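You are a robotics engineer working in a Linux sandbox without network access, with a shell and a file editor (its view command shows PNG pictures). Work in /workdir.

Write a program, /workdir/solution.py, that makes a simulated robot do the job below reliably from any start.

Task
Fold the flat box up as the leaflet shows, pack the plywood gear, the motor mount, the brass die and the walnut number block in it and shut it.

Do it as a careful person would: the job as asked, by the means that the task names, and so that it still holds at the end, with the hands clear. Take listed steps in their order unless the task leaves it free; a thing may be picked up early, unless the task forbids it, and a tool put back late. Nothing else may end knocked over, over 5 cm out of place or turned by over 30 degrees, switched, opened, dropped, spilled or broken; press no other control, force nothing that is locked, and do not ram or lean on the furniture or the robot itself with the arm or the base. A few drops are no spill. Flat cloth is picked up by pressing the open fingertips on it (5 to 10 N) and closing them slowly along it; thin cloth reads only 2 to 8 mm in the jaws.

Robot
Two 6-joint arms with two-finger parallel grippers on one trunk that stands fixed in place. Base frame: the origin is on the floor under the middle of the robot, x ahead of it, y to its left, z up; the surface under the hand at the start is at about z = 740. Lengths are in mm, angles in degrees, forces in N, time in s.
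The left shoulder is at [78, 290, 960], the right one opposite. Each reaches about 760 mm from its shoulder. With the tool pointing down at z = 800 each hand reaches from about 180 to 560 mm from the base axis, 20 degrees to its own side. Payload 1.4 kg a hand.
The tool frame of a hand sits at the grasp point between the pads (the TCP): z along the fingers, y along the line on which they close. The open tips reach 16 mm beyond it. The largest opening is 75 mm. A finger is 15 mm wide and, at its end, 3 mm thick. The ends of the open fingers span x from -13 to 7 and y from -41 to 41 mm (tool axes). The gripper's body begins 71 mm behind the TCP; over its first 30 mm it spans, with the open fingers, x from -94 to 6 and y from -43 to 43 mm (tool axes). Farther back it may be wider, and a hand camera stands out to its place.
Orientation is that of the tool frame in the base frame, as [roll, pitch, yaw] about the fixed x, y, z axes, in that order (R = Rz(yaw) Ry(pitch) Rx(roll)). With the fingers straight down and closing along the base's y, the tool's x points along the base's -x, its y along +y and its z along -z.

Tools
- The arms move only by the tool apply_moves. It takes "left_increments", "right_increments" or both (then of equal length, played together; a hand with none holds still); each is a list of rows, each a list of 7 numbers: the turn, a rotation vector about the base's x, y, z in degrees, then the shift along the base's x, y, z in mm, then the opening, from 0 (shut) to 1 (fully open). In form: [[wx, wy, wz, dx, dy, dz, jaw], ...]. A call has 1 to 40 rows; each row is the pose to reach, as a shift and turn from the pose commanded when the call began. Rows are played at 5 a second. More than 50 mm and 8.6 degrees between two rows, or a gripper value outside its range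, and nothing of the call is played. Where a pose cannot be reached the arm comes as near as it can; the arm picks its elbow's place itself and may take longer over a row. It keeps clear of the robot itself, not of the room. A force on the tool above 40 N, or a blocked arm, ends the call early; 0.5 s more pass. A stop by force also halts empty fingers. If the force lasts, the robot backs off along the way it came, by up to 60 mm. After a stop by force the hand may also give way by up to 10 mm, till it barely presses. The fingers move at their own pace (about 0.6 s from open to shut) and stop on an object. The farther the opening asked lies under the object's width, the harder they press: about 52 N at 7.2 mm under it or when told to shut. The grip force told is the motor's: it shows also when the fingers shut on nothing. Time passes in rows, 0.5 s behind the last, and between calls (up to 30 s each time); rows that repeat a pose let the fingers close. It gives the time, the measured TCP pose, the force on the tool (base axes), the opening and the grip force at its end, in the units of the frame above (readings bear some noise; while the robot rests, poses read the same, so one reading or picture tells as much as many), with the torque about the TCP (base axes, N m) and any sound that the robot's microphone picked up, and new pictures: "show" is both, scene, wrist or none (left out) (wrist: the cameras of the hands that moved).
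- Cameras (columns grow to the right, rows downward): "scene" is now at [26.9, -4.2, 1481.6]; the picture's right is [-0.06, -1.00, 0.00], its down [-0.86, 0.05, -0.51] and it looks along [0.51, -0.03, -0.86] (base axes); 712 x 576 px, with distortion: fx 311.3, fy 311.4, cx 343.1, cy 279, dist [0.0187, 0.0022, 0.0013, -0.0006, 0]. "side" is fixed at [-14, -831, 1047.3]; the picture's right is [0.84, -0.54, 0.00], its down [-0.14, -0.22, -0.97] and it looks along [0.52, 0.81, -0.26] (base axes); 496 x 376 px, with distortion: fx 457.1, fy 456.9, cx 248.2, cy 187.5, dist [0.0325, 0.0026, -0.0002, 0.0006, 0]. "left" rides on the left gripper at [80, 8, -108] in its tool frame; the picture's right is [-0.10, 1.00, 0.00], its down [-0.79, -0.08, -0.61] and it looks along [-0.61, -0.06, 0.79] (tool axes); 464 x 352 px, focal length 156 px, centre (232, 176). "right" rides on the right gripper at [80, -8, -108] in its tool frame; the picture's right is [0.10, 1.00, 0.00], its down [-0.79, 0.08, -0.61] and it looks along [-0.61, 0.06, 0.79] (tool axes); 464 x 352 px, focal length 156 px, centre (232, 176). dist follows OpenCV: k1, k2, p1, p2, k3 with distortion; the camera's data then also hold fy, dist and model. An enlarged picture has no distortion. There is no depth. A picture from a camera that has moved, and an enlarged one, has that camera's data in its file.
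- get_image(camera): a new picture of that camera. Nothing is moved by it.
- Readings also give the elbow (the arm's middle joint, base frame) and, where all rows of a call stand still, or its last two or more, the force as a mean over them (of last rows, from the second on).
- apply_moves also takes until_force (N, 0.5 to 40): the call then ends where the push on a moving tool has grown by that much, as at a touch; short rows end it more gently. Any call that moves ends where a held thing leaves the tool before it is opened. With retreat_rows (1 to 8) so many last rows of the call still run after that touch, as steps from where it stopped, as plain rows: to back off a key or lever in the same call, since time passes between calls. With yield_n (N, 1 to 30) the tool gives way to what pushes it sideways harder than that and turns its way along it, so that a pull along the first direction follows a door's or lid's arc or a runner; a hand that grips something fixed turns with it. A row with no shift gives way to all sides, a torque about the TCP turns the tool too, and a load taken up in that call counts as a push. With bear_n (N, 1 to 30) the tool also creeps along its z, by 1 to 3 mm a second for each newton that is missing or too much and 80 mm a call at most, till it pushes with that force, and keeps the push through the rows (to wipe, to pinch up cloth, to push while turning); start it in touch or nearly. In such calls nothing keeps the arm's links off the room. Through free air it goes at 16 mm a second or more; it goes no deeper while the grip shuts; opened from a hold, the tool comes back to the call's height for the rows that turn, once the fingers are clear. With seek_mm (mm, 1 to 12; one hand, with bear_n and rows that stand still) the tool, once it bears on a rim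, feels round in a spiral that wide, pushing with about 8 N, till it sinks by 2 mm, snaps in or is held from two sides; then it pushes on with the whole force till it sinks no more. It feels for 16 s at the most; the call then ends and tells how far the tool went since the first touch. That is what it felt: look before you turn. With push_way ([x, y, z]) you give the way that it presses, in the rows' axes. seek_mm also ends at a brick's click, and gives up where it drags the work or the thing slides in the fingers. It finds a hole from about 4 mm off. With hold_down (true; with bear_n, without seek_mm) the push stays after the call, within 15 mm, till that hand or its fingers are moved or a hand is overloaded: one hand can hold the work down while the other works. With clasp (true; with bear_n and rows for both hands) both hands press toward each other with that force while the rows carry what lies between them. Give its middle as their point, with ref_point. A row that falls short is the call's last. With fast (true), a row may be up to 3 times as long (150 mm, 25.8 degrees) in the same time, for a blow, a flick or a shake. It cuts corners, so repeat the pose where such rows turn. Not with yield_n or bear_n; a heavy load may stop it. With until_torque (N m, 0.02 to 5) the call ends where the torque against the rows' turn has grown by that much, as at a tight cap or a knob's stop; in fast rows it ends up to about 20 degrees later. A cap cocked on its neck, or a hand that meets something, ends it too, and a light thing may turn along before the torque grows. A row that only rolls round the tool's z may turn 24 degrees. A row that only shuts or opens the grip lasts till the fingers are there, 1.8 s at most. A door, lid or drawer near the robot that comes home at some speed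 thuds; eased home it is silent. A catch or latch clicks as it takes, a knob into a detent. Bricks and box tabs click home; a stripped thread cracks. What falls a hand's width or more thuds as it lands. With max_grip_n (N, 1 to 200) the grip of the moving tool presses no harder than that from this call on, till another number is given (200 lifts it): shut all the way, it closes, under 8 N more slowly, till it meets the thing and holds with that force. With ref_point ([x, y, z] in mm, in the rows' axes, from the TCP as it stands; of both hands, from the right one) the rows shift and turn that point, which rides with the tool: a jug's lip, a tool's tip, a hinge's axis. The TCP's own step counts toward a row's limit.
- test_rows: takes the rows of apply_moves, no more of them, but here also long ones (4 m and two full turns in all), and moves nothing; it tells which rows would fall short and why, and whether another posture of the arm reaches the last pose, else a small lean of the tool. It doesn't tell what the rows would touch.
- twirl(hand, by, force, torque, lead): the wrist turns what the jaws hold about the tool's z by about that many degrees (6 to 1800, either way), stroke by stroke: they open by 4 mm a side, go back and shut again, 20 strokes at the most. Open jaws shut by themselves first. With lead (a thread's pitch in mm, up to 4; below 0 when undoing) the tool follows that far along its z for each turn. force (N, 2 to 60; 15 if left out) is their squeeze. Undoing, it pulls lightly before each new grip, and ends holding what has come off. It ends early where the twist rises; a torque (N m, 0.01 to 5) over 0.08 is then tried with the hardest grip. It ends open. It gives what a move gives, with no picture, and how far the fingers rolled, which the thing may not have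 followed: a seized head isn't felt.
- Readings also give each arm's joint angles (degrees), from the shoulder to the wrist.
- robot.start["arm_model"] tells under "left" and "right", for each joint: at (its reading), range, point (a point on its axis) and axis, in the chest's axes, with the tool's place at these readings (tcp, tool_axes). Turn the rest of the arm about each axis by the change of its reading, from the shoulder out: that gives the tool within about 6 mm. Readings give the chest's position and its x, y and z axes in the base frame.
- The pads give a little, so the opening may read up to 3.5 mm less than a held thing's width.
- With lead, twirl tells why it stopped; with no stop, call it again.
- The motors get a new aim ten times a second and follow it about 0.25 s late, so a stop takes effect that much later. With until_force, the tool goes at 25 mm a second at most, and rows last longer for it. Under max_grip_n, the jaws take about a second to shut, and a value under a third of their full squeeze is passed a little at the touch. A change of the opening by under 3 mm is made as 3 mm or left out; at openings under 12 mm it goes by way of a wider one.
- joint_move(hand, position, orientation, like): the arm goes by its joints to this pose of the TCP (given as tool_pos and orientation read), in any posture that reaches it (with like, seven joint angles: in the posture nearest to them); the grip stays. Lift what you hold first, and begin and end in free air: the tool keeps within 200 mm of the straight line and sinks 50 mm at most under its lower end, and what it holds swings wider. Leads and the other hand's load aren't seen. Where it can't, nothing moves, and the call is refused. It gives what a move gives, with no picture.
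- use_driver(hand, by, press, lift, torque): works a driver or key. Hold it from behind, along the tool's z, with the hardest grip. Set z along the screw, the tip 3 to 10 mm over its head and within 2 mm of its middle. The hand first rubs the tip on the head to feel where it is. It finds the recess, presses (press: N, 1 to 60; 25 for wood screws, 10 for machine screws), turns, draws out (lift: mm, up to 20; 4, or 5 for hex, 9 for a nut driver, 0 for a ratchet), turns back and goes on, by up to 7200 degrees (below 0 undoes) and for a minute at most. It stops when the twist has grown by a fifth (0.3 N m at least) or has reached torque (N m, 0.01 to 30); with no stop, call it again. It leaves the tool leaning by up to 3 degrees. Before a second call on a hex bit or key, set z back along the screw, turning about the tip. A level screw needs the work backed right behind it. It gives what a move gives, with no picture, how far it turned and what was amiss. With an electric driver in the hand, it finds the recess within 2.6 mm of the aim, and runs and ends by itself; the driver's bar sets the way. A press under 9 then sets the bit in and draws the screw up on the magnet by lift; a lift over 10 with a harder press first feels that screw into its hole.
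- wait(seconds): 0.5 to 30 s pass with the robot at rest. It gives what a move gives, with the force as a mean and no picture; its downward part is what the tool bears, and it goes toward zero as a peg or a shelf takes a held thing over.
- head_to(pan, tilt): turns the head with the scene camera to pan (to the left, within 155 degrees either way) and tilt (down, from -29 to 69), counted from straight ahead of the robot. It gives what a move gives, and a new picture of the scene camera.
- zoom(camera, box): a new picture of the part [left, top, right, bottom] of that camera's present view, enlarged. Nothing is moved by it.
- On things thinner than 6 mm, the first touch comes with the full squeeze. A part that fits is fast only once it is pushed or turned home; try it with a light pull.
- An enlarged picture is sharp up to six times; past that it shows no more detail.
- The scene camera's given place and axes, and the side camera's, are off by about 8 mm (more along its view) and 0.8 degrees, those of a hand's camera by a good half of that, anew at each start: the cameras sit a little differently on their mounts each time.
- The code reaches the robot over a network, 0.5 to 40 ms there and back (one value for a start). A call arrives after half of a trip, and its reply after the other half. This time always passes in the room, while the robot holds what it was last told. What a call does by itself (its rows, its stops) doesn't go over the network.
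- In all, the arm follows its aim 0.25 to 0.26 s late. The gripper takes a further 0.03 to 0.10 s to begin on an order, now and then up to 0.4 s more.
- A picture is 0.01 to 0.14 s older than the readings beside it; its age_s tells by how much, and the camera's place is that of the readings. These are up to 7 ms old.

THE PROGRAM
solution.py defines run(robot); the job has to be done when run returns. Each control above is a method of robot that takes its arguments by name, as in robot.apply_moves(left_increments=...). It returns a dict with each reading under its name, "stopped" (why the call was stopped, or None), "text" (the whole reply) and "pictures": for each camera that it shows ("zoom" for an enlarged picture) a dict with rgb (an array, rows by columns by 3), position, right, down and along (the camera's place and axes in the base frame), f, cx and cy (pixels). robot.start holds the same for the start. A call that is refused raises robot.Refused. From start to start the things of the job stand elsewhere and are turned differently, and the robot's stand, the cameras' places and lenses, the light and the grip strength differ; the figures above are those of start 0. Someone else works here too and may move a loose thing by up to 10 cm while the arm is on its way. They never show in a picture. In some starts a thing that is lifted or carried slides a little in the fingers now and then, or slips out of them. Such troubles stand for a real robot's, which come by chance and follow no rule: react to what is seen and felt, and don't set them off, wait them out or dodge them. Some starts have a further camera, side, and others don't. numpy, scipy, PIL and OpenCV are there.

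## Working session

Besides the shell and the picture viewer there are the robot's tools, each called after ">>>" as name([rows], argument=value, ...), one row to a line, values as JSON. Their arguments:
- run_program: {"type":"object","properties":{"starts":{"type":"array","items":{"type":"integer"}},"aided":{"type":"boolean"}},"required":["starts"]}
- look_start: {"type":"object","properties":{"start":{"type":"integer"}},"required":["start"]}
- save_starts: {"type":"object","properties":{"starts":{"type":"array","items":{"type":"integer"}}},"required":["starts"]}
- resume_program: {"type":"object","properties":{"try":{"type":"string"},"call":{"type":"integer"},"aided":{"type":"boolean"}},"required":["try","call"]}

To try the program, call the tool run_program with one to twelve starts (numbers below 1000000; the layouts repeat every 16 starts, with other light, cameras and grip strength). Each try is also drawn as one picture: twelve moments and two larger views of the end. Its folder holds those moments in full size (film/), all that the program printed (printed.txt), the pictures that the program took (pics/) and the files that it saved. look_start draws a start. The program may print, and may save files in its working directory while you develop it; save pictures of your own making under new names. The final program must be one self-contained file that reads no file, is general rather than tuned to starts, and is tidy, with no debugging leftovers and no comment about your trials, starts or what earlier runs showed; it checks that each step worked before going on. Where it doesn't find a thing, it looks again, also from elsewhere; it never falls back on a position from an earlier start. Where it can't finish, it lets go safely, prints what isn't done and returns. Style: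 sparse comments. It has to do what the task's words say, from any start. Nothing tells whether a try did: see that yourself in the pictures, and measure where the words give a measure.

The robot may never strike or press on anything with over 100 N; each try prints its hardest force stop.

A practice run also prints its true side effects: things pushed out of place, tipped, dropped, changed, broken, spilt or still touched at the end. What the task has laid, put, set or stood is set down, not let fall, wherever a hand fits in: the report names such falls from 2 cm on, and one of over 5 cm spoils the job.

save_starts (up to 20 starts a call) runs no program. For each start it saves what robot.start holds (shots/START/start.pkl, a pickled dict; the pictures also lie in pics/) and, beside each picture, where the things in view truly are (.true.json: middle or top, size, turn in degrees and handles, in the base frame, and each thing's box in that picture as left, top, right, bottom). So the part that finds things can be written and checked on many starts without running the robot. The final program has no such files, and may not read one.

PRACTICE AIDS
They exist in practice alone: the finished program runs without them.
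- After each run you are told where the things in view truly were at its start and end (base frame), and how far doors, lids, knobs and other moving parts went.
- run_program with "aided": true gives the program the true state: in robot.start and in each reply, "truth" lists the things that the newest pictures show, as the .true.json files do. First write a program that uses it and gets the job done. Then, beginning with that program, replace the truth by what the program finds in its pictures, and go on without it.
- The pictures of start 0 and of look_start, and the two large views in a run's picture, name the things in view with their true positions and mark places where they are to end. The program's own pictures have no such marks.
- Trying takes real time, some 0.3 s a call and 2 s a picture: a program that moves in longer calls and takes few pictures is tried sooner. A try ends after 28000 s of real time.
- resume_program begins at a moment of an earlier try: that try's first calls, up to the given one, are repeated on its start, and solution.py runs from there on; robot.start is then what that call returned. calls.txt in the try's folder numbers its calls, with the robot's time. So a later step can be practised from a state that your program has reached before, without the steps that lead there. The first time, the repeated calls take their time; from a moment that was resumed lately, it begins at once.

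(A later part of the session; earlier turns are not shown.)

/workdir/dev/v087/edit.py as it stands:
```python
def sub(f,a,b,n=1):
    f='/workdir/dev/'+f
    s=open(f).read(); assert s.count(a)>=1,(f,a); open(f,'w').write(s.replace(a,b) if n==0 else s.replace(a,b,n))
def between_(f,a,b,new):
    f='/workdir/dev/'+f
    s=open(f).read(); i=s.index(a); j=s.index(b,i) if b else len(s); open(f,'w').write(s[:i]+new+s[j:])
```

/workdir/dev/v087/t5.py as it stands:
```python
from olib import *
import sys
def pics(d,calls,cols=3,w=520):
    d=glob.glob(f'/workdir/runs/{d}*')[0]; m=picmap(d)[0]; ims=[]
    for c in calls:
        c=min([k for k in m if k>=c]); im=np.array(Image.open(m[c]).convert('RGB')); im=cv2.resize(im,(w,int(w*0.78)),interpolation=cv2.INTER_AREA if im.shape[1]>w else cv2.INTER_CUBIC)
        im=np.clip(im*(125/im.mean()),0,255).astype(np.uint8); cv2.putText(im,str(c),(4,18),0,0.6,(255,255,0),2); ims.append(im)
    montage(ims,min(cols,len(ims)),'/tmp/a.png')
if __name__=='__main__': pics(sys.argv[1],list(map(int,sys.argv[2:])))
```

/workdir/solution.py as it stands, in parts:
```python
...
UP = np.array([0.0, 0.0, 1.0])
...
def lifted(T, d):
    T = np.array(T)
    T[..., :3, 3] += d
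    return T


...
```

```bash
cd /workdir/dev; export OMP_NUM_THREADS=1 OPENBLAS_NUM_THREADS=1; python3 calls.py 089_start115 483 548 q | cut -c1-200; python3 t5.py 089_start115 481 492 494 506 509 535; cat fold.py
```

```text
484 l 13 w0/0 g0 [26, -2, 92] z [-0.5 -0.2 -0.8] F [-3  1  0] lag [ 0 -1  1  1  1 -1] q [ 37  33  94  27  64 -46] 
486 l 11 w0/0 g0 [30, 5, -1] z [-0.5 -0.1 -0.8] F [-1  1 22] lag [ 0 -7 -4 -5 -4 -1] q [ 37  44 101  11  63 -46] 
487 r 20 w0/0 g44 [-313, -22, 0] z [ 0.4 -0.2 -0.9] F [0 0 2] lag [ 0 -1  0  1  1 -1] q [-32  32 129  15  62  22] 
489 r 30 w0/0 g0 [-299, -21, 1] z [ 0.4 -0.2 -0.9] F [0 2 1] lag [-47  21  21 -21 -13 -49] q [-30  31 130  13  61  24] stopped in row 4 (right hand):
490 l 3 w0/0 g0 [28, 3, 4] z [-0.6 -0.1 -0.8] F [-2  1  3] lag [0 0 0 0 0 0] q [ 37  43 100  11  62 -46] 
491 l 7 w0/0 g0 [37, 5, 93] z [-0.6 -0.1 -0.8] F [ 0  0 -2] lag [ 0  2  2 -2  1  1] q [ 36  32  97  27  62 -47] 
492 r 3 w0/0 g0 [-306, -22, 1] z [ 0.4 -0.2 -0.9] F [-1  1  0] lag [0 0 0 0 0 0] q [-31  31 129  14  62  22] 
493 r 7 w0/0 g0 [-313, -20, 92] z [ 0.4 -0.2 -0.9] F [ 0  1 -1] lag [ 0  2  1 -1  0  0] q [-32  16 124  35  62  21] 
497 joint_move
498 l 12 w0/0 g0 [36, -37, 92] z [-0.2 -0.2 -1. ] F [-5  4 -1] lag [ 0 -2  1  0 -1 -1] q [36 50 62 50 83 28] 
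500 l 11 w0/0 g0 [35, -31, -5] z [-0.2 -0.2 -1. ] F [ 1  0 24] lag [ 0 -8 -4 -2 -4  0] q [36 58 71 35 84 29] 
501 joint_move
502 r 5 w0/0 g0 [-311, -21, 1] z [ 0.4 -0.2 -0.9] F [ 0 -2  2] lag [ 0 -1 -1  1  1  0] q [-32  32 128  15  62  22] 
504 r 30 w0/0 g0 [-303, -21, -1] z [ 0.4 -0.2 -0.9] F [-1  2  1] lag [-47  21  20 -20 -12 -49] q [-31  32 130  14  62  24] stopped in row 4 (right hand):
505 l 3 w0/0 g0 [34, -34, 1] z [-0.2 -0.2 -1. ] F [-2  2  3] lag [0 0 0 0 0 0] q [36 57 71 35 83 29] 
506 l 7 w0/0 g0 [38, -30, 91] z [-0.2 -0.2 -1. ] F [ 0  1 -1] lag [ 0  2  2 -2  0  1] q [36 48 66 49 83 28] 
507 r 3 w0/0 g0 [-308, -19, -1] z [ 0.4 -0.2 -0.9] F [0 2 0] lag [ 0  0  0 -1  0  0] q [-32  32 130  14  62  22] 
508 r 8 w0/0 g0 [-315, -22, 96] z [ 0.4 -0.2 -0.9] F [ 0  1 -1] lag [ 0  2  0 -1  0  0] q [-33  16 123  36  62  21] 
512 joint_move
513 l 33 w0/0 g0 [-12, 24, 89] z [-0.4 -0.2 -0.9] F [ 2 -2 -1] lag [ 0  2 -1  0  1  1] q [ 49  26 108  18  77 -93] 
515 l 11 w0/0 g0 [-12, 31, -2] z [-0.4 -0.2 -0.9] F [ 1  1 19] lag [ 0 -6 -4 -6  0  0] q [ 50  39 113   2  76 -92] 
516 joint_move
517 r 30 w0/0 g0 [-102, -42, 90] z [ 0.3  0.1 -0.9] F [-3 -1  0] lag [ 0 -1  1 -1 -1  0] q [ 17  31  95  49  69 -54] 
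519 r 13 w0/0 g0 [-41, -65, 27] z [ 0.3  0.1 -0.9] F [-4  0  1] lag [ 0 -1  1 -1  0  1] q [ 22  47  83  43  70 -48] 
520 wait
521 r 11 w0/0 g0 [-100, -45, 89] z [ 0.3  0.1 -0.9] F [ 0  0 -2] lag [ 0  2  1 -2  0  1] q [ 17  31  95  48  70 -54] 
522 l 10 w0/0 g0 [-17, 25, 94] z [-0.4 -0.2 -0.9] F [-1  0 -1] lag [ 0  2  1 -1  0  1] q [ 49  26 107  18  76 -93] 
526 r 15 w0/0 g0 [-274, -51, 241] z [ 0.  -0.3 -1. ] F [-2  0 -2] lag [ 0  1  1 -1 -1 -1] q [-6  6 93 66 89 -4] 
527 l 13 w0/0 g0 [27, -2, 91] z [-0.5 -0.2 -0.8] F [-4  2  1] lag [ 0 -1  1 -1  1 -1] q [ 37  34  94  27  64 -46] 
529 l 11 w0/0 g0 [28, 6, -1] z [-0.5 -0.1 -0.8] F [-1  2 23] lag [ 0 -7 -4 -5 -3  0] q [ 37  44 100  12  64 -45] 
530 r 10 w0/0 g0 [-314, -24, 0] z [ 0.4 -0.2 -0.9] F [0 1 1] lag [ 0 -1  0  1  1 -1] q [-33  32 129  16  62  21] 
532 r 30 w0/0 g0 [-303, -24, 0] z [ 0.4 -0.2 -0.9] F [0 2 0] lag [-47  21  20 -21 -12 -49] q [-31  32 130  13  62  24] stopped in row 4 (right hand):
533 l 3 w0/0 g0 [27, 3, 3] z [-0.6 -0.1 -0.8] F [0 1 3] lag [0 0 0 0 0 0] q [ 37  44 100  11  63 -45] 
534 l 7 w0/0 g0 [34, 6, 92] z [-0.6 -0.1 -0.8] F [ 0  0 -1] lag [ 0  2  2 -2  1  1] q [ 36  32  96  27  63 -46] 
535 r 3 w0/0 g0 [-305, -19, 0] z [ 0.4 -0.2 -0.9] F [-1  1  0] lag [0 0 0 0 0 0] q [-31  32 129  14  62  22] 
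536 r 8 w0/0 g0 [-314, -22, 95] z [ 0.4 -0.2 -0.9] F [ 0  1 -2] lag [ 0  2  1 -1  0  0] q [-32  16 124  36  62  21] 
540 joint_move
541 l 2 w0/0 g0 [24, -2, 93] z [-0.5 -0.2 -0.8] F [-3  2  0] lag [ 0 -1  1  1 -1 -1] q [ 38  34  94  27  65 -46] 
543 l 11 w0/0 g0 [28, 7, -2] z [-0.5 -0.1 -0.8] F [ 0  2 22] lag [ 0 -7 -4 -5 -4 -1] q [ 38  44 100  12  65 -45] 
544 joint_move
545 r 5 w0/0 g0 [-314, -19, 1] z [ 0.4 -0.2 -0.9] F [-1  0  1] lag [ 0 -1 -1  1  0  0] q [-33  32 128  16  62  21] 
547 r 30 w0/0 g0 [-55, -22, 180] z [ 0.4 -0.2 -0.9] F [-2 -2 -1] lag [-1 -1  2  1  0 -1] q [ 16  10 111  35  74  71] 
548 wait


LATCHED = {'top': (78, 2), 'inner': (101, 2), **dict.fromkeys(('front',) + SIDES + FRONT_EARS, (89.5, 2))}
HALF_LATCHED = {'front': (88, 20), 'top': (76, 25), 'inner': (98, 25)}
UNROLLED = {'front': (45, 20), 'top': (25, 25), 'inner': (45, 25), **dict.fromkeys(SIDES, (83, 4))}


def is_latched(angles):
    return angles['front'] > 75 and angles['top'] + angles['inner'] > 150


def is_shut(angles):
    return angles['back'] > 85 and angles['back'] + angles['lid'] > 176


def next_steps(angles, tries):
    """What may be done next, in the leaflet's order. A fold that has been tried often, or that the hands
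    can't get at, may stand a little less upright."""
    def short(kind, names, least, free=1):
        return [(kind, name) for name in names if angles[name] < least - 2.5 * max(tries[kind, name] - free, 0)
                - 6 * max(tries['relocate', (kind, name)] - 2, 0)]

    def raising(names, least):
        return short('prise', names, 30, 3) + [step for step in short('bend', names, least) if not short('prise', step[1:], 30, 3)]

    if not is_latched(angles):
        lip = angles['front'] * 1.9 + angles['top'] + angles['inner'] * 0.9
        folded = max(angles[name] for name in FRONT_EARS) > 30
        free = [side for side in SIDES if all(angles[name] < 30 for name in FRONT_EARS + BACK_EARS if PANELS[name][0] == side)]
        return (raising(free, 79) or [('prise', 'top')] * bool(lip < (14 if folded else 17.5) - max(tries['prise', 'top'] - 2, 0))
                or short('straighten', SIDES, 74)
                or short('sweep', BACK_EARS, 84) + short('sweep', FRONT_EARS, 78) * bool(angles['front'] < 30)
                or short('straighten', SIDES, 81) or [('roll', 'front')])
    slope = angles['back'] + angles['lid']
    if angles['back'] < 27:
        wings = raising(WINGS, 60) + [step for step in short('overbend', WINGS, 88.5, 2) if not raising(step[1:], 60)]
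        return (slope < 11 and (raising(['flap'], 60) or wings) or short('sweep', BACK_EARS, 82 + 4 * tries['sweep', 'back'], 2)
                or [('sweep', 'back')] * bool(slope >= 11) + [('lift', 'back')] * bool(slope < 20))
    return []


def outcome(step, angles):
    """The angles to expect after a step, and how far off they may be."""
    kind, name = step
    if step == ('prise', 'top'):
        return {'front': (angles['front'], 2.5), 'top': (angles['top'] + 3, 7), 'inner': (angles['inner'] + 4, 7)}
    if kind == 'prise':
        return {name: (angles[name] + 12, 10)}
    if name in SIDES + WINGS + ('flap',):
        return {name: (92, 6) if kind == 'overbend' else (83, 8)}
    if 'ear' in name:
        return {name: (87, 10), PANELS[name][0]: (angles[PANELS[name][0]], 5)}
    return {('roll', 'front'): LATCHED,
            ('lift', 'back'): {'back': (18, 7), 'lid': (1, 4.5), 'flap': (angles['flap'], 8)},
            ('sweep', 'back'): {'back': (38, 10), 'lid': (angles['lid'], 5)},
            ('shut', 'lid'): {'back': (90, 16), 'lid': (91, 22)}}[step]


def strokes_for(step, angles, tried=0):
    """The strokes that do a step, for one hand or both; the later ones are second best."""
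    kind, name = step
    if kind == 'prise':
        return ([prise_stroke(angles, name, most)] for most in (46, 40, 34))
    if kind == 'bend':
        lesser = overbend_stroke if angles[name] > 54 else bend_stroke
        return ([make(angles, name, most)] for make, most in ((bend_stroke, 52), (bend_stroke, 49), (lesser, 32), (lesser, 24)))
    if kind == 'overbend':
        return ([overbend_stroke(angles, name, most, min(159 + 6 * tried, 171))] for most in (32, 24))
    if kind == 'straighten':
        return [[carry_stroke(angles, name, 1)]]
    if kind == 'lift':
        return (lift_strokes(angles, roll) for roll in (35, 27, 20))
    if 'ear' in name:  # the back wall jams under an ear that stands out over its crease
        return (ear_strokes(angles, name, most + 6 * bool(tried)) for most in ((165, 157) if name in BACK_EARS else (155,)))
    return [{'roll': roll_strokes, 'sweep': back_strokes, 'shut': lid_strokes}[kind](angles)]


def coming_steps(angles, tries):
    """The steps that are left, each with its strokes, if all goes well."""
    steps, angles = [], dict(angles)
    while not is_shut(angles):
        step = (next_steps(angles, tries) or [('shut', 'lid')])[0]
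        steps.append((step, list(strokes_for(step, angles))))
        angles.update({name: angle for name, (angle, _) in outcome(step, angles).items()})
        if step[0] == 'prise':
            angles[step[1]] = 20 if step[1] == 'top' else 35
    return steps


class Folder(Watcher):
    def __init__(self, robot):
        super().__init__(robot)
        self.tries = Counter()

    def with_presses(self, ways, press, box):
        """Those ways of rolling whose pinch leaves room for the other hand to press on the wall."""
        presses, kept = self.room.ways(press, box, sorted({OTHER[way.side] for way in ways}), 120), []
        for way in ways:
            if others := [p for p in presses if p.side != way.side]:
                gaps = arms_gap(np.array([p.balls[-1] for p in others])[:, None], way.balls[-3:]).min(1)
                lean = np.abs(deflection(others[0].side, np.array([p.q[-1] for p in others]), -25 * UP)).max(1)
                merits = (gaps > 16) * (30 + np.minimum(gaps, 30) / 2 + np.array([p.score for p in others]) / 2 - np.maximum(lean - 9, 0))
                way.score, way.press = way.score + merits.max() - 45, others[merits.argmax()]
                kept += [way] * bool(merits.max())
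        return sorted(kept, key=lambda way: -way.score)

    def plan(self, choices, box):
        """The best ways for any of these strokes with the box at this pose, and their score; or None."""
        best = None
        for rank, strokes in enumerate(choices):
            ways = self.room.ways(strokes[0], box)
            if len(strokes) > 2:
                ways = self.with_presses(ways, strokes[2], box)
            found = ways and (self.room.pair(ways, strokes[1], box) if strokes[1:] else (ways[0].score, ways[0]))
            if found and (not best or found[0] - 4 * rank > best[0]):
                best = found[0] - 4 * rank, *found[1:]
            if best and best[0] > 8 - 4 * rank:
                break
        return best

    def arrive(self, way, alone=True):
        """Brings a hand to a way's first pose and gives the way's poses as the box is seen from there."""
        if alone:
            self.make_room(way)
        planned = self.belief.panels()
        self.go(way, alone=alone)
        lost = not self.look(way.side) and self.in_sight
        shift = rim_points(self.belief.panels(), PANELS)[0] - rim_points(planned, PANELS)[0]
        if lost or np.linalg.norm(shift, axis=-1).max() > 16:
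            raise Mishap('the box is not as it was')
        return self.belief.box() @ way.T

    def pin(self, way, holder):
        self.follow(holder.side, self.arrive(holder)[:4], 0, holder.pushes[:4])
        return self.arrive(way, False)

    def unpin(self, holder):
        T = self.arms[holder.side].aimed()
        self.follow(holder.side, [T, hover(T, FLOOR_Z + 90)], 0)

    def prise(self, way):
        """The edge is gripped only as hard as the other finger's friction allows, so the push grows once that bears it all."""
        side, T, opening, pushes = way.side, self.arrive(way), way.opening, way.pushes
        self.follow(side, T[:6], opening[:6], pushes[:6], max_grip_n=200)
        firm = pushes * np.interp(np.arange(len(T)), (7, 9), (1, 1.7))[:, None]
        self.arms[side].most_lean = 12
        self.play({side: T[6:-5]}, {side: (opening[6] - 14) / 75}, {side: firm[6:-5]}, max_grip_n=18)
        self.arms[side].most_lean = Arm.most_lean
        self.follow(side, T[-5:], opening[-5:], pushes[-5:], max_grip_n=200)

    def bend(self, way):
        T = self.arrive(way)
        self.follow(way.side, T[:-4], way.opening[:-4], way.pushes[:-4], max_grip_n=200)
        self.robot.wait(seconds=8)
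        self.follow(way.side, T[-4:], way.opening[-4:], way.pushes[-4:])

    overbend = bend

    def straighten(self, way):
        """A wall that has been pushed outward stays leaning; a pinch sets it upright again."""
        self.follow(way.side, self.arrive(way), way.opening, max_grip_n=200)

    def sweep(self, way, holder, rests=((-3, 5),), mm=14):
        """Does a stroke while the other hand pins the box, with rests (before which step, how long) for the creases to set."""
        T, done = self.pin(way, holder), 0
        for step, seconds in rests:
            self.follow(way.side, T[done:step], way.opening[done:step], mm=mm, max_grip_n=200)
            self.robot.wait(seconds=seconds)
            done = step
        self.follow(way.side, T[done:], way.opening[done:], mm=mm)
        self.unpin(holder)

    def lift(self, way, holder):
        self.sweep(way, holder, ((-4, 2), (-3, 3)), 20)

    def roll(self, way, holder):
        side, arm, T = way.side, self.arms[way.side], self.pin(way, holder)
        self.follow(side, T[:3], 0, max_grip_n=200)
        self.clicks *= self.belief['front'] > 75
        try:
            for i in range(3, len(T) - 2):
                if way.opening[i] and not way.opening[i - 1]:
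                    self.disturb({name: (angle, 9) for name, angle in rolled(88, self.belief['top'] + self.belief['inner']).items()}, 6)
                    self.fit(self.picture(side), (16, 8, 4, 3))
                    T = self.belief.box() @ way.T
                pressing = i >= len(T) - 7
                if self.force(side, T[i], way.opening[i], 18, 6, 3, not pressing) > (16 if pressing else 25):
                    raise Mishap('the front wall does not roll over')
            arm.load[:] = 0
            for opening in (14, 9.8):  # the jaws leave out small changes, and a tight pinch keeps the tabs from their slots
                self.follow(side, [T[-3]] * 3, opening)
            if self.clicks < 2:
                self.unpin(holder)
                self.disturb({name: (angle, 3) for name, angle in rolled(90, 178).items()}, 6)
                self.press_home(way.press)
        finally:
            arm.load[:] = 0
            self.follow(side, [lifted(arm.tool(), 3 * UP)] * 5, 75 * (arm.jaw > 0))
        self.follow(side, T[-1])
        self.unpin(holder)

    def press_home(self, way):
        arm = self.arms[way.side]
        self.go(way, alone=False)
        self.look(way.side)
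        T = self.belief.box() @ way.T
        self.follow(way.side, T[[1, 1]], 0)
        arm.most_lean = 15
        for push in (10, 17, 21, 24, 26, 27):
            if self.clicks < 2 and arm.tool()[2, 3] > T[1, 2, 3] - 22:
                self.follow(way.side, T[[1, 1, 1]], 0, -push * UP)
        arm.most_lean = Arm.most_lean
        self.follow(way.side, T[[1, 1]], 0, -5 * UP)

    def shut(self, way, holder):
        side, T = way.side, self.pin(way, holder)
        H = self.belief.box() @ holder.T
        self.follow(side, T[:10], 0)
        if self.force(side, T[10], 0, 8, 2.5) > 14:
            self.arms[side].load[:] = 0
            self.follow(side, T[9::-1], 0)
            raise Mishap('the lid sticks')
        self.follow(holder.side, H[10:14], 0, mm=8)
        self.force(holder.side, H[13], 0, 8, 2.5)
        for i in (14, 15, 16):
            self.play({side: [blend(T[i - 1], T[i], 0.5), T[i]], holder.side: [blend(H[i - 1], H[i], 0.5), H[i]]})
            self.arms[side].insist(T[i], 10)
        self.arms[holder.side].load[:] = 0
        self.follow(holder.side, H[17:19], 0)
        self.force(side, T[18], 0, 14, 3)
        self.follow(side, [T[19]] * 3, 0, -8 * UP)
        self.robot.wait(seconds=8)
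        self.arms[side].load[:] = 0
        self.follow(side, T[19:], 0)
        self.follow(side, T[9::-1], 0, mm=25)

    def carry(self, way, goal):
        side, T = way.side, self.arrive(way)
        self.follow(side, T[[0, 1, 2, 2, 2]], way.opening[[0, 1, 2, 2, 2]], way.pushes[[0, 1, 1, 2, 2]], max_grip_n=200)
        path = np.array([T[2]] + [B @ way.T[2] for B in line(self.belief.box(), goal, 12, 3) + [goal]])
        ahead = np.diff(path[:, :3, 3], axis=0)
        friction = -0.3 * way.pushes[2, 2] * ahead / np.maximum(np.linalg.norm(ahead, axis=1), 2)[:, None]
        self.play({side: path[1:]}, pushes={side: way.pushes[2] + friction})
        reached = self.arms[side].tool() @ inv(way.T[2])
        self.belief.put_box((*reached[:2, 3], np.degrees(np.arctan2(reached[1, 0], reached[0, 0]))), 6, 3)
        self.follow(side, self.belief.box() @ way.T[[7, 7, 8]], way.opening[7])

    def attempt(self, action, changes, way, *more):
        """Does something to the box and looks what has come of it."""
        try:
            action(way, *more)
        except Mishap:
            self.withdraw()
            changes = {name: ((angle + self.belief[name]) / 2, spread + abs(angle - self.belief[name]) / 3)
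                       for name, (angle, spread) in changes.items()}
        if action == self.roll:
            changes = LATCHED if self.clicks > 1 else HALF_LATCHED if self.clicks else UNROLLED
        self.disturb(changes)
        self.measure(way.side)

    def take(self, steps):
        """Does one of these steps, if the hands can get at it where the box lies; awkwardly only once moving the box has been tried."""
        self.check_things()
        for step in sorted(steps, key=lambda step: 'bend' not in step[0]):
            if self.tries[step] >= 8 + 4 * (step[0] == 'prise'):
                raise Trouble('the %s does not come right' % step[1].replace('_', ' ').strip('+-'))
            self.room.doubt = max(self.tries[step] - 2 * (step[0] == 'prise'), 0)
            found = self.plan(strokes_for(step, self.belief.angles(), self.tries[step]), self.belief.box())
            self.room.doubt = 0
            if found and (found[0] / (len(found) - 1) > -2 or self.tries['relocate', steps[0]]):
                self.tries[step] += 1
                self.attempt(getattr(self, step[0]), outcome(step, self.belief.angles()), *found[1:])
                return True
        return False
```

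View /tmp/a.png

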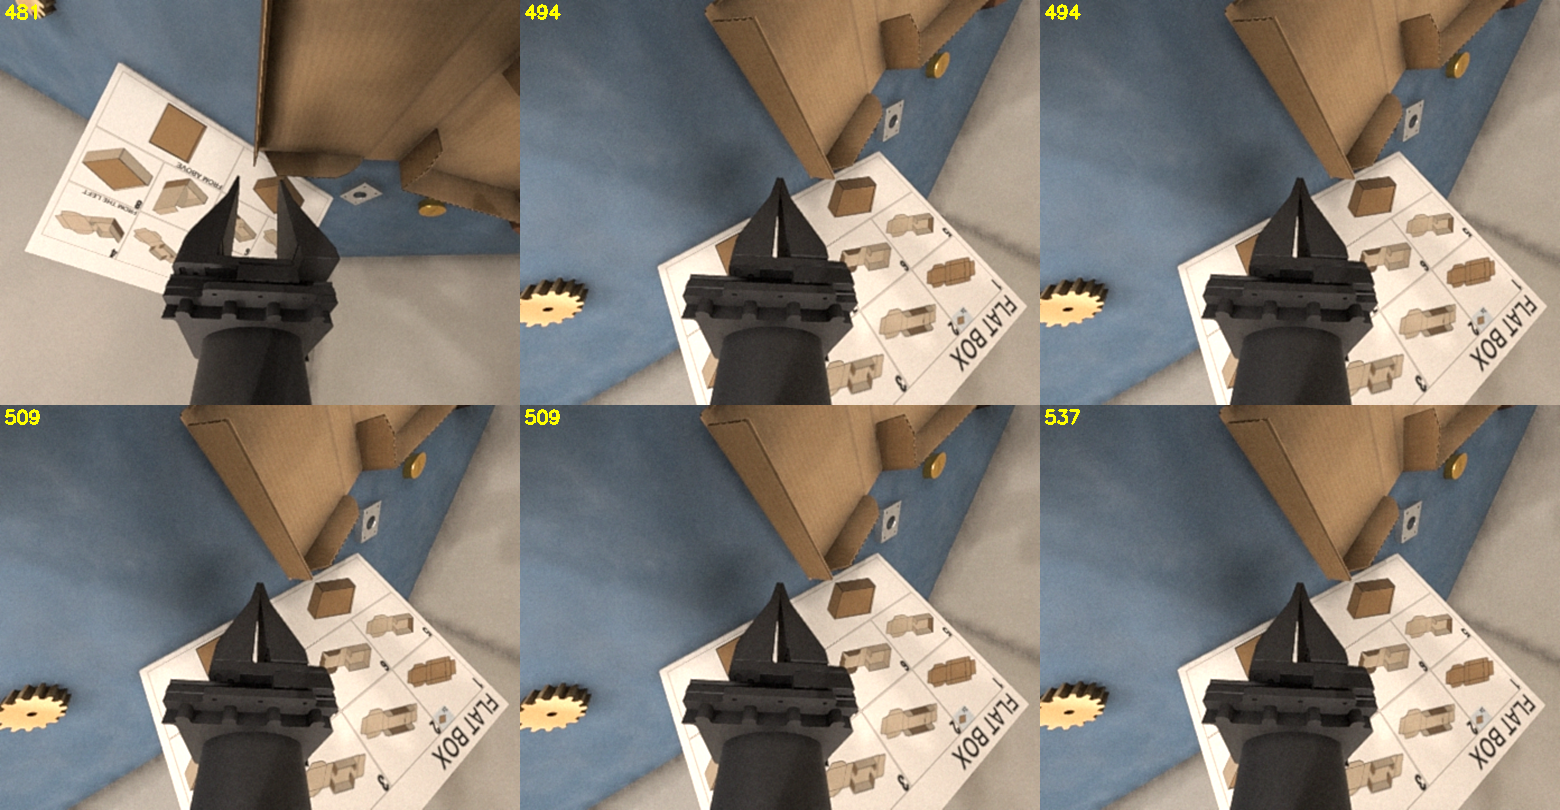

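```bash
cd /workdir/dev; sed -n 205,269p strokes.py; grep -n "def against" -A22 strokes.py; grep -n "def hover" -A8 strokes.py motion.py plan.py; for r in 114 116 118 120 123 125 126; do echo == $r; python3 lg.py 089_start$r | grep -E "MISHAP|TROUBLE|^end|sweep back " | cut -c1-230; done
```

```text
def ear_strokes(angles, name, most):
    """An ear is pushed low and far from its crease, or its side wall gives way first."""
    e, s = (1 if 'front' in name else -1), (1 if name[-1] == '+' else -1)
    spots = [(e * u, s * v) for u in (120, 126) for v in (98, 106, 114)]
    steps = np.linspace(angles[name], most, int((most - angles[name]) / 14) + 2)
    wall = PANELS[name][0]
    upright = np.interp(steps, (0, 70), (angles[wall], min(angles[wall] + 7, 91)))

    def badness(touch):
        lever, height = np.abs(touch[..., 0]) - 78.5, np.abs(touch[..., 1]) - 86.5
        lean = ((0.45 * steps + 5) * np.cos(np.radians(steps)) * height / lever).max(1)
        return np.maximum(lean - 8, 0) ** 2 / 8 + np.maximum(38 - lever.min(1), 0) / 2

    work = sweep_stroke(angles, name, spots, [{name: a, wall: b} for a, b in zip(steps, upright)], {name: sprung(most) + 3}, badness, (0, 0.25, 0.5), 40)
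    return work, hold_stroke(work, (-65, -65), (65, 65))


def lift_strokes(angles, last_roll):
    """The jaws take the lid's flap and draw the back wall up by it, far enough for a finger to get underneath.
    That opens the flap, so they bend it inward again as they let the lid down."""
    start, most, rows, changes = angles['back'] + angles['lid'], 58 + 0.6 * angles['back'], [], []
    first, low = start + min(angles['flap'], 86) - 90, sprung(most) - 4
    loose = min(low - 8, last_roll)
    states = [(start, first, opening, away) for opening, away in ((34, 60), (34, 0), (0, 0), (0, 0))]
    states += [(slope, roll, 0, 0) for slope, roll in np.linspace((start, first), (most, last_roll), 5)[1:]]
    for slope, roll, opening, away in states + [(low, last_roll, 0, 0), (low, loose, 0, 0), (low, loose, 34, 0), (low, loose, 34, 45)]:
        changes.append({'back': 0.9 * slope, 'lid': 0.1 * slope, 'flap': 90 + roll - slope})
        tip = 51.2 * rx(0.9 * slope)[1:, 1] + 153 * rx(slope)[1:, 1] + rx(roll)[1:, 1:] @ (-opening / 2, 14 + away)
        rows.append((*tip, roll, opening, 0))
    work = fork_stroke(angles, 'back', rows, changes, ('lid', 'flap'))
    return work, hold_stroke(work, (-55, -45), (-10, 45))


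def back_strokes(angles):
    changes = [{'back': back, 'lid': lid} for back, lid in np.linspace((angles['back'], angles['lid']), (91, max(angles['lid'], 14)), 7)]
    work = sweep_stroke(angles, 'lid', [(-266, v) for v in (-25, 0, 25)], changes, {'back': 48, 'lid': angles['lid']},
                        lambda touch: np.zeros(len(touch)), (0, 0.25, 0.5), 55, (-40, 0, 0))
    return work, hold_stroke(work, (-15, -45), (35, 45))


def lid_strokes(angles):
    """One hand sweeps the lid over. The other holds the box by its front wall and then tucks the flap in."""
    back, lid, flap = angles['back'], angles['lid'], min(angles['flap'], 86)
    rows = [(back + (91 - back) * k, lid + max(10 - lid, 0) * k, flap, np.interp(k, (0.6, 1), (135, 110)))
            for k in (0, 0, 0, 0.25, 0.5, 0.75, 1)]
    rows += [(91, max(a, lid), flap, 90) for a in (24, 38, 52)] + [(91, 64, flap, 90)] * 3
    rows += [(91, a, tuck, 90) for a, tuck in ((64, 110), (69, 110), (74, 110), (79, 104), (79, 95), (84, 90), (90, 90), (90, 90))]
    shapes = shapes_of(angles, [dict(zip(('back', 'lid', 'flap'), row)) for row in rows])
    R, rng = leanings(55, 1200)[0], np.random.default_rng(1)
    across = rng.uniform(-30, 30, (len(R), 1))
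    spots = lambda u: np.stack(np.broadcast_arrays(u, across), -1)
    T, touch = against(shapes['lid'], 'lid', spots(-132.7 - np.array(rows)[:, 3]), R[:, None], 1)
    T[:, :2] = lifted(T[:, :2], -12 * shapes['lid'][0, :3, 2])
    T[:, 0], T[:, -1] = lifted(T[:, 0], (-35, 0, 10)), lifted(T[:, -1], 50 * UP)
    cost = np.abs(touch[:, 7:, 0] + 222.7).max(1) / 2 + 6 * (1 + R[:, 2, 2]) + np.abs(across[:, 0]) / 15
    sweep = Stroke(T[cost < 12], 0, shapes, 0, ('lid', 'flap'), cost[cost < 12])
    T = tip_poses(R, np.c_[np.full(len(R), 78.5), across, 53 - lowest_tip(R)])[:, None].repeat(len(rows), 1)
    depth = np.array([28, 28, 28, 27, 16])
    T[:, 12:17], touch = against(shapes['flap'][12:17], 'flap', spots(-285.7 - depth), R[:, None], 1)
    T[:, 12] = lifted(T[:, 12], (18, 0, 0))
    for i, base, shift in ((0, 2, (10, 0, 45)), (1, 2, (0, 0, 6)), (11, 2, (33, 0, 14)), (17, 2, (12, 0, 16)), (np.s_[18:], [2], (45, 0, 45))):
        T[:, i] = lifted(T[:, base], shift)
    cost = np.abs(touch[..., 0] + 285.7 + depth).max(1) / 2 + 6 * (1 + R[:, 2, 2]) + np.abs(across[:, 0]) / 15
    press = np.where(np.abs(np.arange(len(rows)) - 6.5) < 4, 10, 0)
    return sweep, Stroke(T[cost < 12], 0, shapes, press, ('front', 'top', 'inner', 'flap'), cost[cost < 12])
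165:def against(panel, name, spot, R, sign):
166-    """Poses of the shut fingers as they touch a panel with their tips over a spot, pushing along its normal
167-    times sign; and where on the panel they touch."""
168-    local = np.swapaxes(panel[..., :3, :3], -1, -2) @ R
169-    points = SHUT_FINGERS @ np.swapaxes(local, -1, -2)
170-    low, high = PANEL_BOUNDS[name]
171-    flat = points[..., :2] + spot[..., None, :]
172-    depth = np.where(((flat > low[:2] - 1) & (flat < high[:2] + 1)).all(-1), sign * points[..., 2], -9)
173-    share = np.exp(depth - depth.max(-1, keepdims=True))
174-    tip = np.concatenate([np.broadcast_to(spot, depth.shape[:-1] + (2,)), -sign * (depth.max(-1, keepdims=True) + CARD / 2)], -1)
175-    return panel @ tip_poses(local, tip), (flat * share[..., None]).sum(-2) / share.sum(-1)[..., None]
176-
177-
178-def sweep_stroke(angles, name, spots, changes, back, badness, follow=(0,), tilt=50, away=None):
179-    """The shut fingers push a panel from behind through these changes of the angles, and leave it as it springs back."""
180-    shapes = shapes_of(angles, [changes[0]] * 2 + changes + [back] * 3)
181-    panel, rng = shapes[name], np.random.default_rng(1)
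182-    R = leanings(tilt, 1000)[0]
183-    spot, share = np.array(spots, float)[rng.integers(len(spots), size=len(R))], rng.choice(follow, len(R))
184-    turned = np.cumsum([vec(0, 0, 0)] + [rotvec(b[:3, :3] @ a[:3, :3].T) for a, b in zip(panel, panel[1:])], 0)
185-    turned -= turned[2:-3].mean(0)
186-    along = Rotation.from_rotvec(np.radians(share[:, None, None] * turned).reshape(-1, 3)).as_matrix()
187-    T, touch = against(panel, name, spot[:, None], along.reshape(len(R), -1, 3, 3) @ R[:, None], 1)
plan.py:171:def hover(T, height=78):
plan.py-172-    return lifted(T, np.maximum(height - T[..., 2, 3] - 16 * T[..., 2, 2], 30)[..., None] * UP)
plan.py-173-
plan.py-174-
plan.py-175-class Mover(Rig):
plan.py-176-    """Brings the hands to where they work, round whatever is in the way."""
plan.py-177-
plan.py-178-    def __init__(self, robot):
plan.py-179-        super().__init__(robot)
== 114
493 t1019 s492 sweep back R 4 15 m502 g0 back 40/16! be+ 96/89!
518 t1089 transfer mount L -6 10 True @520 L mount [582. 54.] e5,16,1 MISHAP stop r 6 (L hand): the held thing L the tool ['transfer'] @526 L mount [577. 55.] e4,16,2 m526 g0 be+ 96/90!
end 1252.1 { fe- : 90 s- : 90 front : 90 top : 80 inner : 99 be- : 90 back : 88 fe+ : 90 s+ : 90 flap : 88 lid : 91 w+ : 91 w- : 93 be+ : 90} 
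== 116
47 t105 s46 prise side- R 13 13 >> 51 stop r 8 (R hand): 40 N MISHAP stop r 8 (R hand): 40 N ['prise'] m53 g1
265 t626 s264 roll front L 1 5 >> 347 heard: click, click >> 350 L hand : row 3 (row 3: the arm would meet the other arm; short by 11.0 mm and 0.0 degrees) MISHAP a pose is out of reach ['roll'] >> 353 L hand : row 1 (row 1: the a
504 t1038 s503 sweep back R 5 13 m513 g0 back 39/17!
516 t1073 transfer mount R 13 16 True @518 R mount [ 266. -570.] e-2,-3,-1 MISHAP stop r 6 (R hand): the held thing L the tool ['transfer'] @522 R mount [ 259. -565.] e-2,-3,0 m522 g0 s+ 88/89
end 1283.0 { fe+ : 90 s- : 90 be- : 89 inner : 100 top : 79 front : 90 s+ : 90 fe- : 90 w- : 91 back : 87 lid : 91 flap : 88 be+ : 89 w+ : 92} 
== 118
75 t165 s74 prise side- R 15 15 >> 79 stop r 14 (R hand): 40 N MISHAP stop r 14 (R hand): 40 N ['prise'] m81 g0 s- 22/22
266 t588 s265 roll front L -2 6 >> 340 L hand : row 4 (row 4: the arm would meet the other arm; short by 13.0 mm and 0.0 degrees) MISHAP a pose is out of reach ['roll'] m345 g3 front 91/90 top 36/74! inner 46/105! s+ 89/88 fe+ 86/
547 t1052 s546 sweep back R 3 13 m556 g0 back 40/17! lid 2/0
end 1267.0 { s+ : 90 front : 90 back : 87 fe+ : 90 be+ : 90 top : 79 s- : 90 inner : 100 fe- : 90 be- : 89 w- : 95 lid : 91 w+ : 89 flap : 88} 
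== 120
312 t628 s311 roll front L 6 13 >> 353 heard: click, click >> 356 L hand : row 5 (row 5: the arm would meet the other arm; short by 14.0 mm and 0.0 degrees) MISHAP a pose is out of reach ['roll'] >> 359 L hand : row 3 (row 3: the 
540 t1098 s539 sweep back R 5 17 m549 g0 back 40/17! lid 2/0 w- 94/93
end 1309.4 { back : 87 s- : 90 s+ : 90 be- : 89 be+ : 89 front : 90 lid : 91 top : 78 fe- : 90 w- : 93 flap : 88 w+ : 91 fe+ : 90 inner : 100} 
== 123
429 t863 s428 sweep back R 5 17 m438 g0 back 39/17! lid 4/0 w- 94/92
end 1056.9 { s+ : 90 fe+ : 90 be+ : 89 front : 90 back : 87 top : 80 w+ : 93 inner : 100 lid : 91 s- : 90 flap : 88 w- : 92 be- : 89 fe- : 90} 
== 125
81 t180 s80 prise side- R 15 15 >> 84 stop r 8 (R hand): 40 N MISHAP stop r 8 (R hand): 40 N ['prise'] m86 g0
463 t927 s462 sweep back R 1 12 m472 g0 back 40/16! lid 2/0
525 t1069 s524 shut lid R 14 27 >> 546 stop r 3 (R hand): 40 N MISHAP stop r 3 (R hand): 40 N ['shut'] m548 g0 back 87/87 lid 92/91 flap 61/88! be+ 82/88! w+ 78/90!
end 1137.9 { s- : 90 be- : 89 back : 87 fe- : 90 front : 90 s+ : 90 top : 80 w- : 93 lid : 91 fe+ : 90 inner : 100 be+ : 89 w+ : 90 flap : 88} 
== 126
100 t208 transfer die R 7 8 False @102 R die no @103 scene die [493. 119.] e3,-3,0 MISHAP the die has been moved ['transfer', 'close_in'] m103 g0
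370 t722 s369 prise wing+ R 12 12 >> 374 stop r 2 (R hand): 40 N MISHAP stop r 2 (R hand): 40 N ['prise'] settle for ('wing+',) m376 g3 w+ 10/0!?
482 t947 s481 sweep back R 4 16 m491 g0 inner 106/100! back 39/17! lid 3/0 be+ 94/89!
end 1188.2 { s- : 90 back : 87 be- : 89 front : 90 fe- : 90 s+ : 90 top : 79 be+ : 90 fe+ : 90 lid : 91 w- : 93 flap : 88 w+ : 89 inner : 100} 
```

```bash
cd /workdir/dev; export OMP_NUM_THREADS=1 OPENBLAS_NUM_THREADS=1; python3 lg.py 089_start121 590 700 | cut -c1-420; python3 lg.py 089_start121 255 400 | cut -c1-420;  python3 calls.py 089_start125 530 547 | cut -c1-170; python3 lg.py 089_start118 260 400 | cut -c1-520
```

```text
602 t1212 s601 shut lid R 14 27 x625 scene locT m623 g0 front 90/90 top 72/79! back 87/90 lid 73/91! flap 89/89 w- 80/93!
627 t1265 s626 shut lid R 15 30 x632 R locT MISHAP the is not as it was ['shut', 'pin', 'arrive'] m635 g0 top 72/79! lid 90/90 w- 81/93!
637 t1284 finished
end 1300.5 { fe+ : 90 s+ : 90 front : 90 back : 87 top : 79 be+ : 90 inner : 100 s- : 90 fe- : 90 be- : 89 flap : 89 lid : 90 w+ : 91 w- : 93} 

255 t575 s254 straighten side+ R 16 16 m258 g0 top 8/1!
261 t583 s260 roll front L -0 7 MISHAP the front wall does not roll over ['roll'] m329 g0 front 50/54 top 30/10! inner 42/58!
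332 t659 s331 roll front L 0 5 >> 384 heard: click, click m388 g0 front 90/90 top 78/80 inner 101/100 s+ 89/89 fe+ 90/90 s- 89/89 fe- 90/90
391 t736 s390 prise flap R 12 12 m396 g0 flap 26/26
399 t750 s398 prise flap R 12 12 m404 g0 flap 46/45
530 r 7 w0/0 g46 [-270, -9, 108] z [ 0.3  0.  -1. ] F [ 0  0 -1] lag [ 0 -1  0  1  1 -1] 
532 r 28 w0/0 g46 [-10, -8, 106] z [ 0.3  0.  -1. ] F [-3 -3  1] lag [ 0 -1  2  2 -1 -1] 
533 r 2 w0/0 g46 [1, -8, 90] z [ 0.3  0.  -1. ] F [-3 -3  2] lag [-1 -1  1  2 -1 -1] 
534 r 1 w0/0 g46 [3, -9, 90] z [ 0.3  0.  -1. ] F [-5 -3  0] lag [-1 -1  1  3 -1 -1] 
535 r 1 w0/0 g46 [5, -12, 92] z [ 0.3 -0.  -1. ] F [-4 -2  1] lag [-1 -1  1  3 -1 -1] 
536 l 14 w0/0 g45 [78, -1, 86] z [-0.5 -0.3 -0.8] F [0 2 2] lag [-1 -1  0  1  0 -1] 
537 l 1 w0/0 g44 [78, -1, 85] z [-0.5 -0.3 -0.8] F [-1  2  1] lag [-1 -1  0  1  0 -1] 
538 l 1 w0/0 g44 [77, -1, 84] z [-0.5 -0.3 -0.8] F [-1  3  2] lag [-1 -1  0  1  0 -1] 
539 l 1 w0/0 g45 [75, -2, 85] z [-0.5 -0.3 -0.8] F [-1  2  1] lag [-1 -1  0  1  1 -1] 
540 l 1 w0/0 g44 [75, -2, 85] z [-0.5 -0.3 -0.8] F [-1  2  1] lag [-1 -1  0  1  1 -1] 
541 l 2 w0/0 g45 [72, -4, 81] z [-0.6 -0.3 -0.8] F [1 1 1] lag [ 0 -1  0  2  3  1] 
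541 r 2 w0/0 g46 [11, -14, 86] z [ 0.3 -0.  -1. ] F [-3 -4  2] lag [-1 -2  1  2 -1 -1] 
542 l 2 w0/0 g44 [74, -5, 69] z [-0.6 -0.3 -0.8] F [1 1 1] lag [ 0 -1  0  2  3  0] 
542 r 2 w0/0 g46 [13, -14, 79] z [ 0.3 -0.  -1. ] F [-2 -2  2] lag [-1 -2  1  2 -1 -1] 
543 l 2 w0/0 g44 [78, -4, 66] z [-0.6 -0.3 -0.8] F [1 2 1] lag [ 0 -1  0  1  3  0] 
543 r 2 w0/0 g46 [15, -14, 72] z [ 0.3 -0.  -1. ] F [-1 -3  4] lag [-1 -2 -1  2 -1 -1] 
544 l 6 w0/0 g44 [131, -6, 101] z [-0.5 -0.3 -0.8] F [ 0  0 -1] lag [ 0  2  1 -2  1  1] 
545 r 1 w0/0 g46 [17, -13, 61] z [ 0.3 -0.  -1. ] F [ 0 -2  4] lag [-1 -2 -1  2 -1 -1] 
546 r 3 w0/0 g0 [22, -16, 49] z [ 0.3 -0.  -0.9] F [0 0 1] lag [-1 -4 -2  0 -3  0] stopped in row 3 (right hand):
547 r 3 w0/0 g0 [22, -15, 48] z [ 0.3 -0.  -1. ] F [ 0 -1  0] lag [0 0 0 0 0 0] 

266 t588 s265 roll front L -2 6 >> 340 L hand : row 4 (row 4: the arm would meet the other arm; short by 13.0 mm and 0.0 degrees) MISHAP a pose is out of reach ['roll'] m345 g3 front 91/90 top 36/74! inner 46/105! s+ 89/88 fe+ 86/90! s- 89/88
354 t707 s353 roll front L 6 18 m391 g0 front 53/54 top 48/43! inner 66/71! s+ 85/85 s- 86/85
394 t767 s393 roll front L 1 13 >> 431 heard: click, click m435 g0 front 89/90 top 78/80 inner 101/99 s+ 89/89 fe+ 90/90 s- 89/89 fe- 89/90
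```

```bash
cd /workdir/dev; export OMP_NUM_THREADS=1 OPENBLAS_NUM_THREADS=1; python3 - <<'E'
from edit import *
sub('strokes.py',"""(0, 0.25, 0.5), 55, (-40, 0, 0))
    return work,""","""(0, 0.25, 0.5), 55, (-40, 0, 0))
    work.T[:, :2] = lifted(work.T[:, :2], 4 * UP)  # tips that lead the way dig in if they graze the table
    return work,""")
E
cat build.py; python3 build.py final; wc ../solution.py; python3 -m pyflakes ../solution.py 2>&1 | head; cat dry.py | head -40
```

```text
import sys,glob,base64,zlib,os
# usage: build.py main.py [run call] ; build.py final
os.chdir('/workdir/dev')
src=''.join(open(m+'.py').read() for m in open('modules.txt').read().split())
if sys.argv[1]=='final':
    src+=open('main.py').read()
else:
    src+=open('hooks.py').read()+open('dev.py').read()
    src+='\nSAVES=[]\n'
    for run,call in zip(sys.argv[2::2],sys.argv[3::2]):
        d=glob.glob(f'/workdir/runs/{run}*')[0]
        src+=f"SAVES.append(({int(call)},{base64.b64encode(zlib.compress(open(f'{d}/state_{call}.pkl','rb').read()))!r}))\n"
    src+='\n\n'+open(sys.argv[1]).read()
    src+='''
_run=run
def run(robot):
    try: _run(robot)
    except Exception:
        log(traceback.format_exc()[-1200:]); print('exception')
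'''
compile(src,'s','exec'); open('/workdir/solution.py','w').write(src)
  2476  16525 127122 ../solution.py
python3.13: No module named pyflakes
"""Dry run of the planning with a kinematic stand-in for the robot."""
from lib import *
import sys, traceback
exec(open('/workdir/dev/main.py').read())
class Fake:
    Refused=KeyError
    def __init__(s,i):
        s.start=start(i); s.T={a:measured_pose(s.start,a) for a in SIGN}; s.w={a:75. for a in SIGN}; s.t=0; s.calls=0; s.hold=None
    def reply(s):
        r={'stopped':None,'text':'click click' if 0 else ''}
        for a in SIGN:
            q=many_ik(a,s.T[a]); r[a+'_joint angles']=np.insert(q,2,0); r[a+'_gripper_width']=s.w[a]
        return r
    def apply_moves(s,**k):
        s.calls+=1; n=0
        for a in SIGN:
            rows=k.get(a+'_increments')
            if rows: r=np.array(rows[-1]); s.T[a]=pose(rot(r[:3])@s.T[a][:3,:3],s.T[a][:3,3]+r[3:6]); s.w[a]=max(75*r[6],s.hold or 0); n=len(rows)
        s.t+=n/5+0.5
        return s.reply()
    def joint_move(s,**k): return s.reply()
    def wait(s,seconds): s.t+=seconds
Arm.expected_lag=lambda self,q,way:np.zeros(6); Arm.learn=lambda *a:None
class Dry(Packer):
    def look(s,*c): s.robot.t+=0.3; return True
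    def picture(s,n): return None
    def check_things(s): pass
    def spot(s,name,*a):
        if name not in s.room.blocks: s.set_part(name,s.moved)
        return True
    def fit(s,*a): return True
    def locate(s): return True
    def measure(s,side): s.settle_for(s.belief.vague())
    def take(s,steps):
        t=time.time(); before=Counter(s.tries); ok=super().take(steps); st=list(s.tries-before)
        if VERB or not ok: print('  ',st or ('none of',steps),'%.0fs'%(time.time()-t),round(s.robot.t),flush=True)
        return ok
    def plan(s,c,box):
        s.lastplan=super().plan(c,box); return s.lastplan
    def attempt(s,action,changes,way,*more):
```

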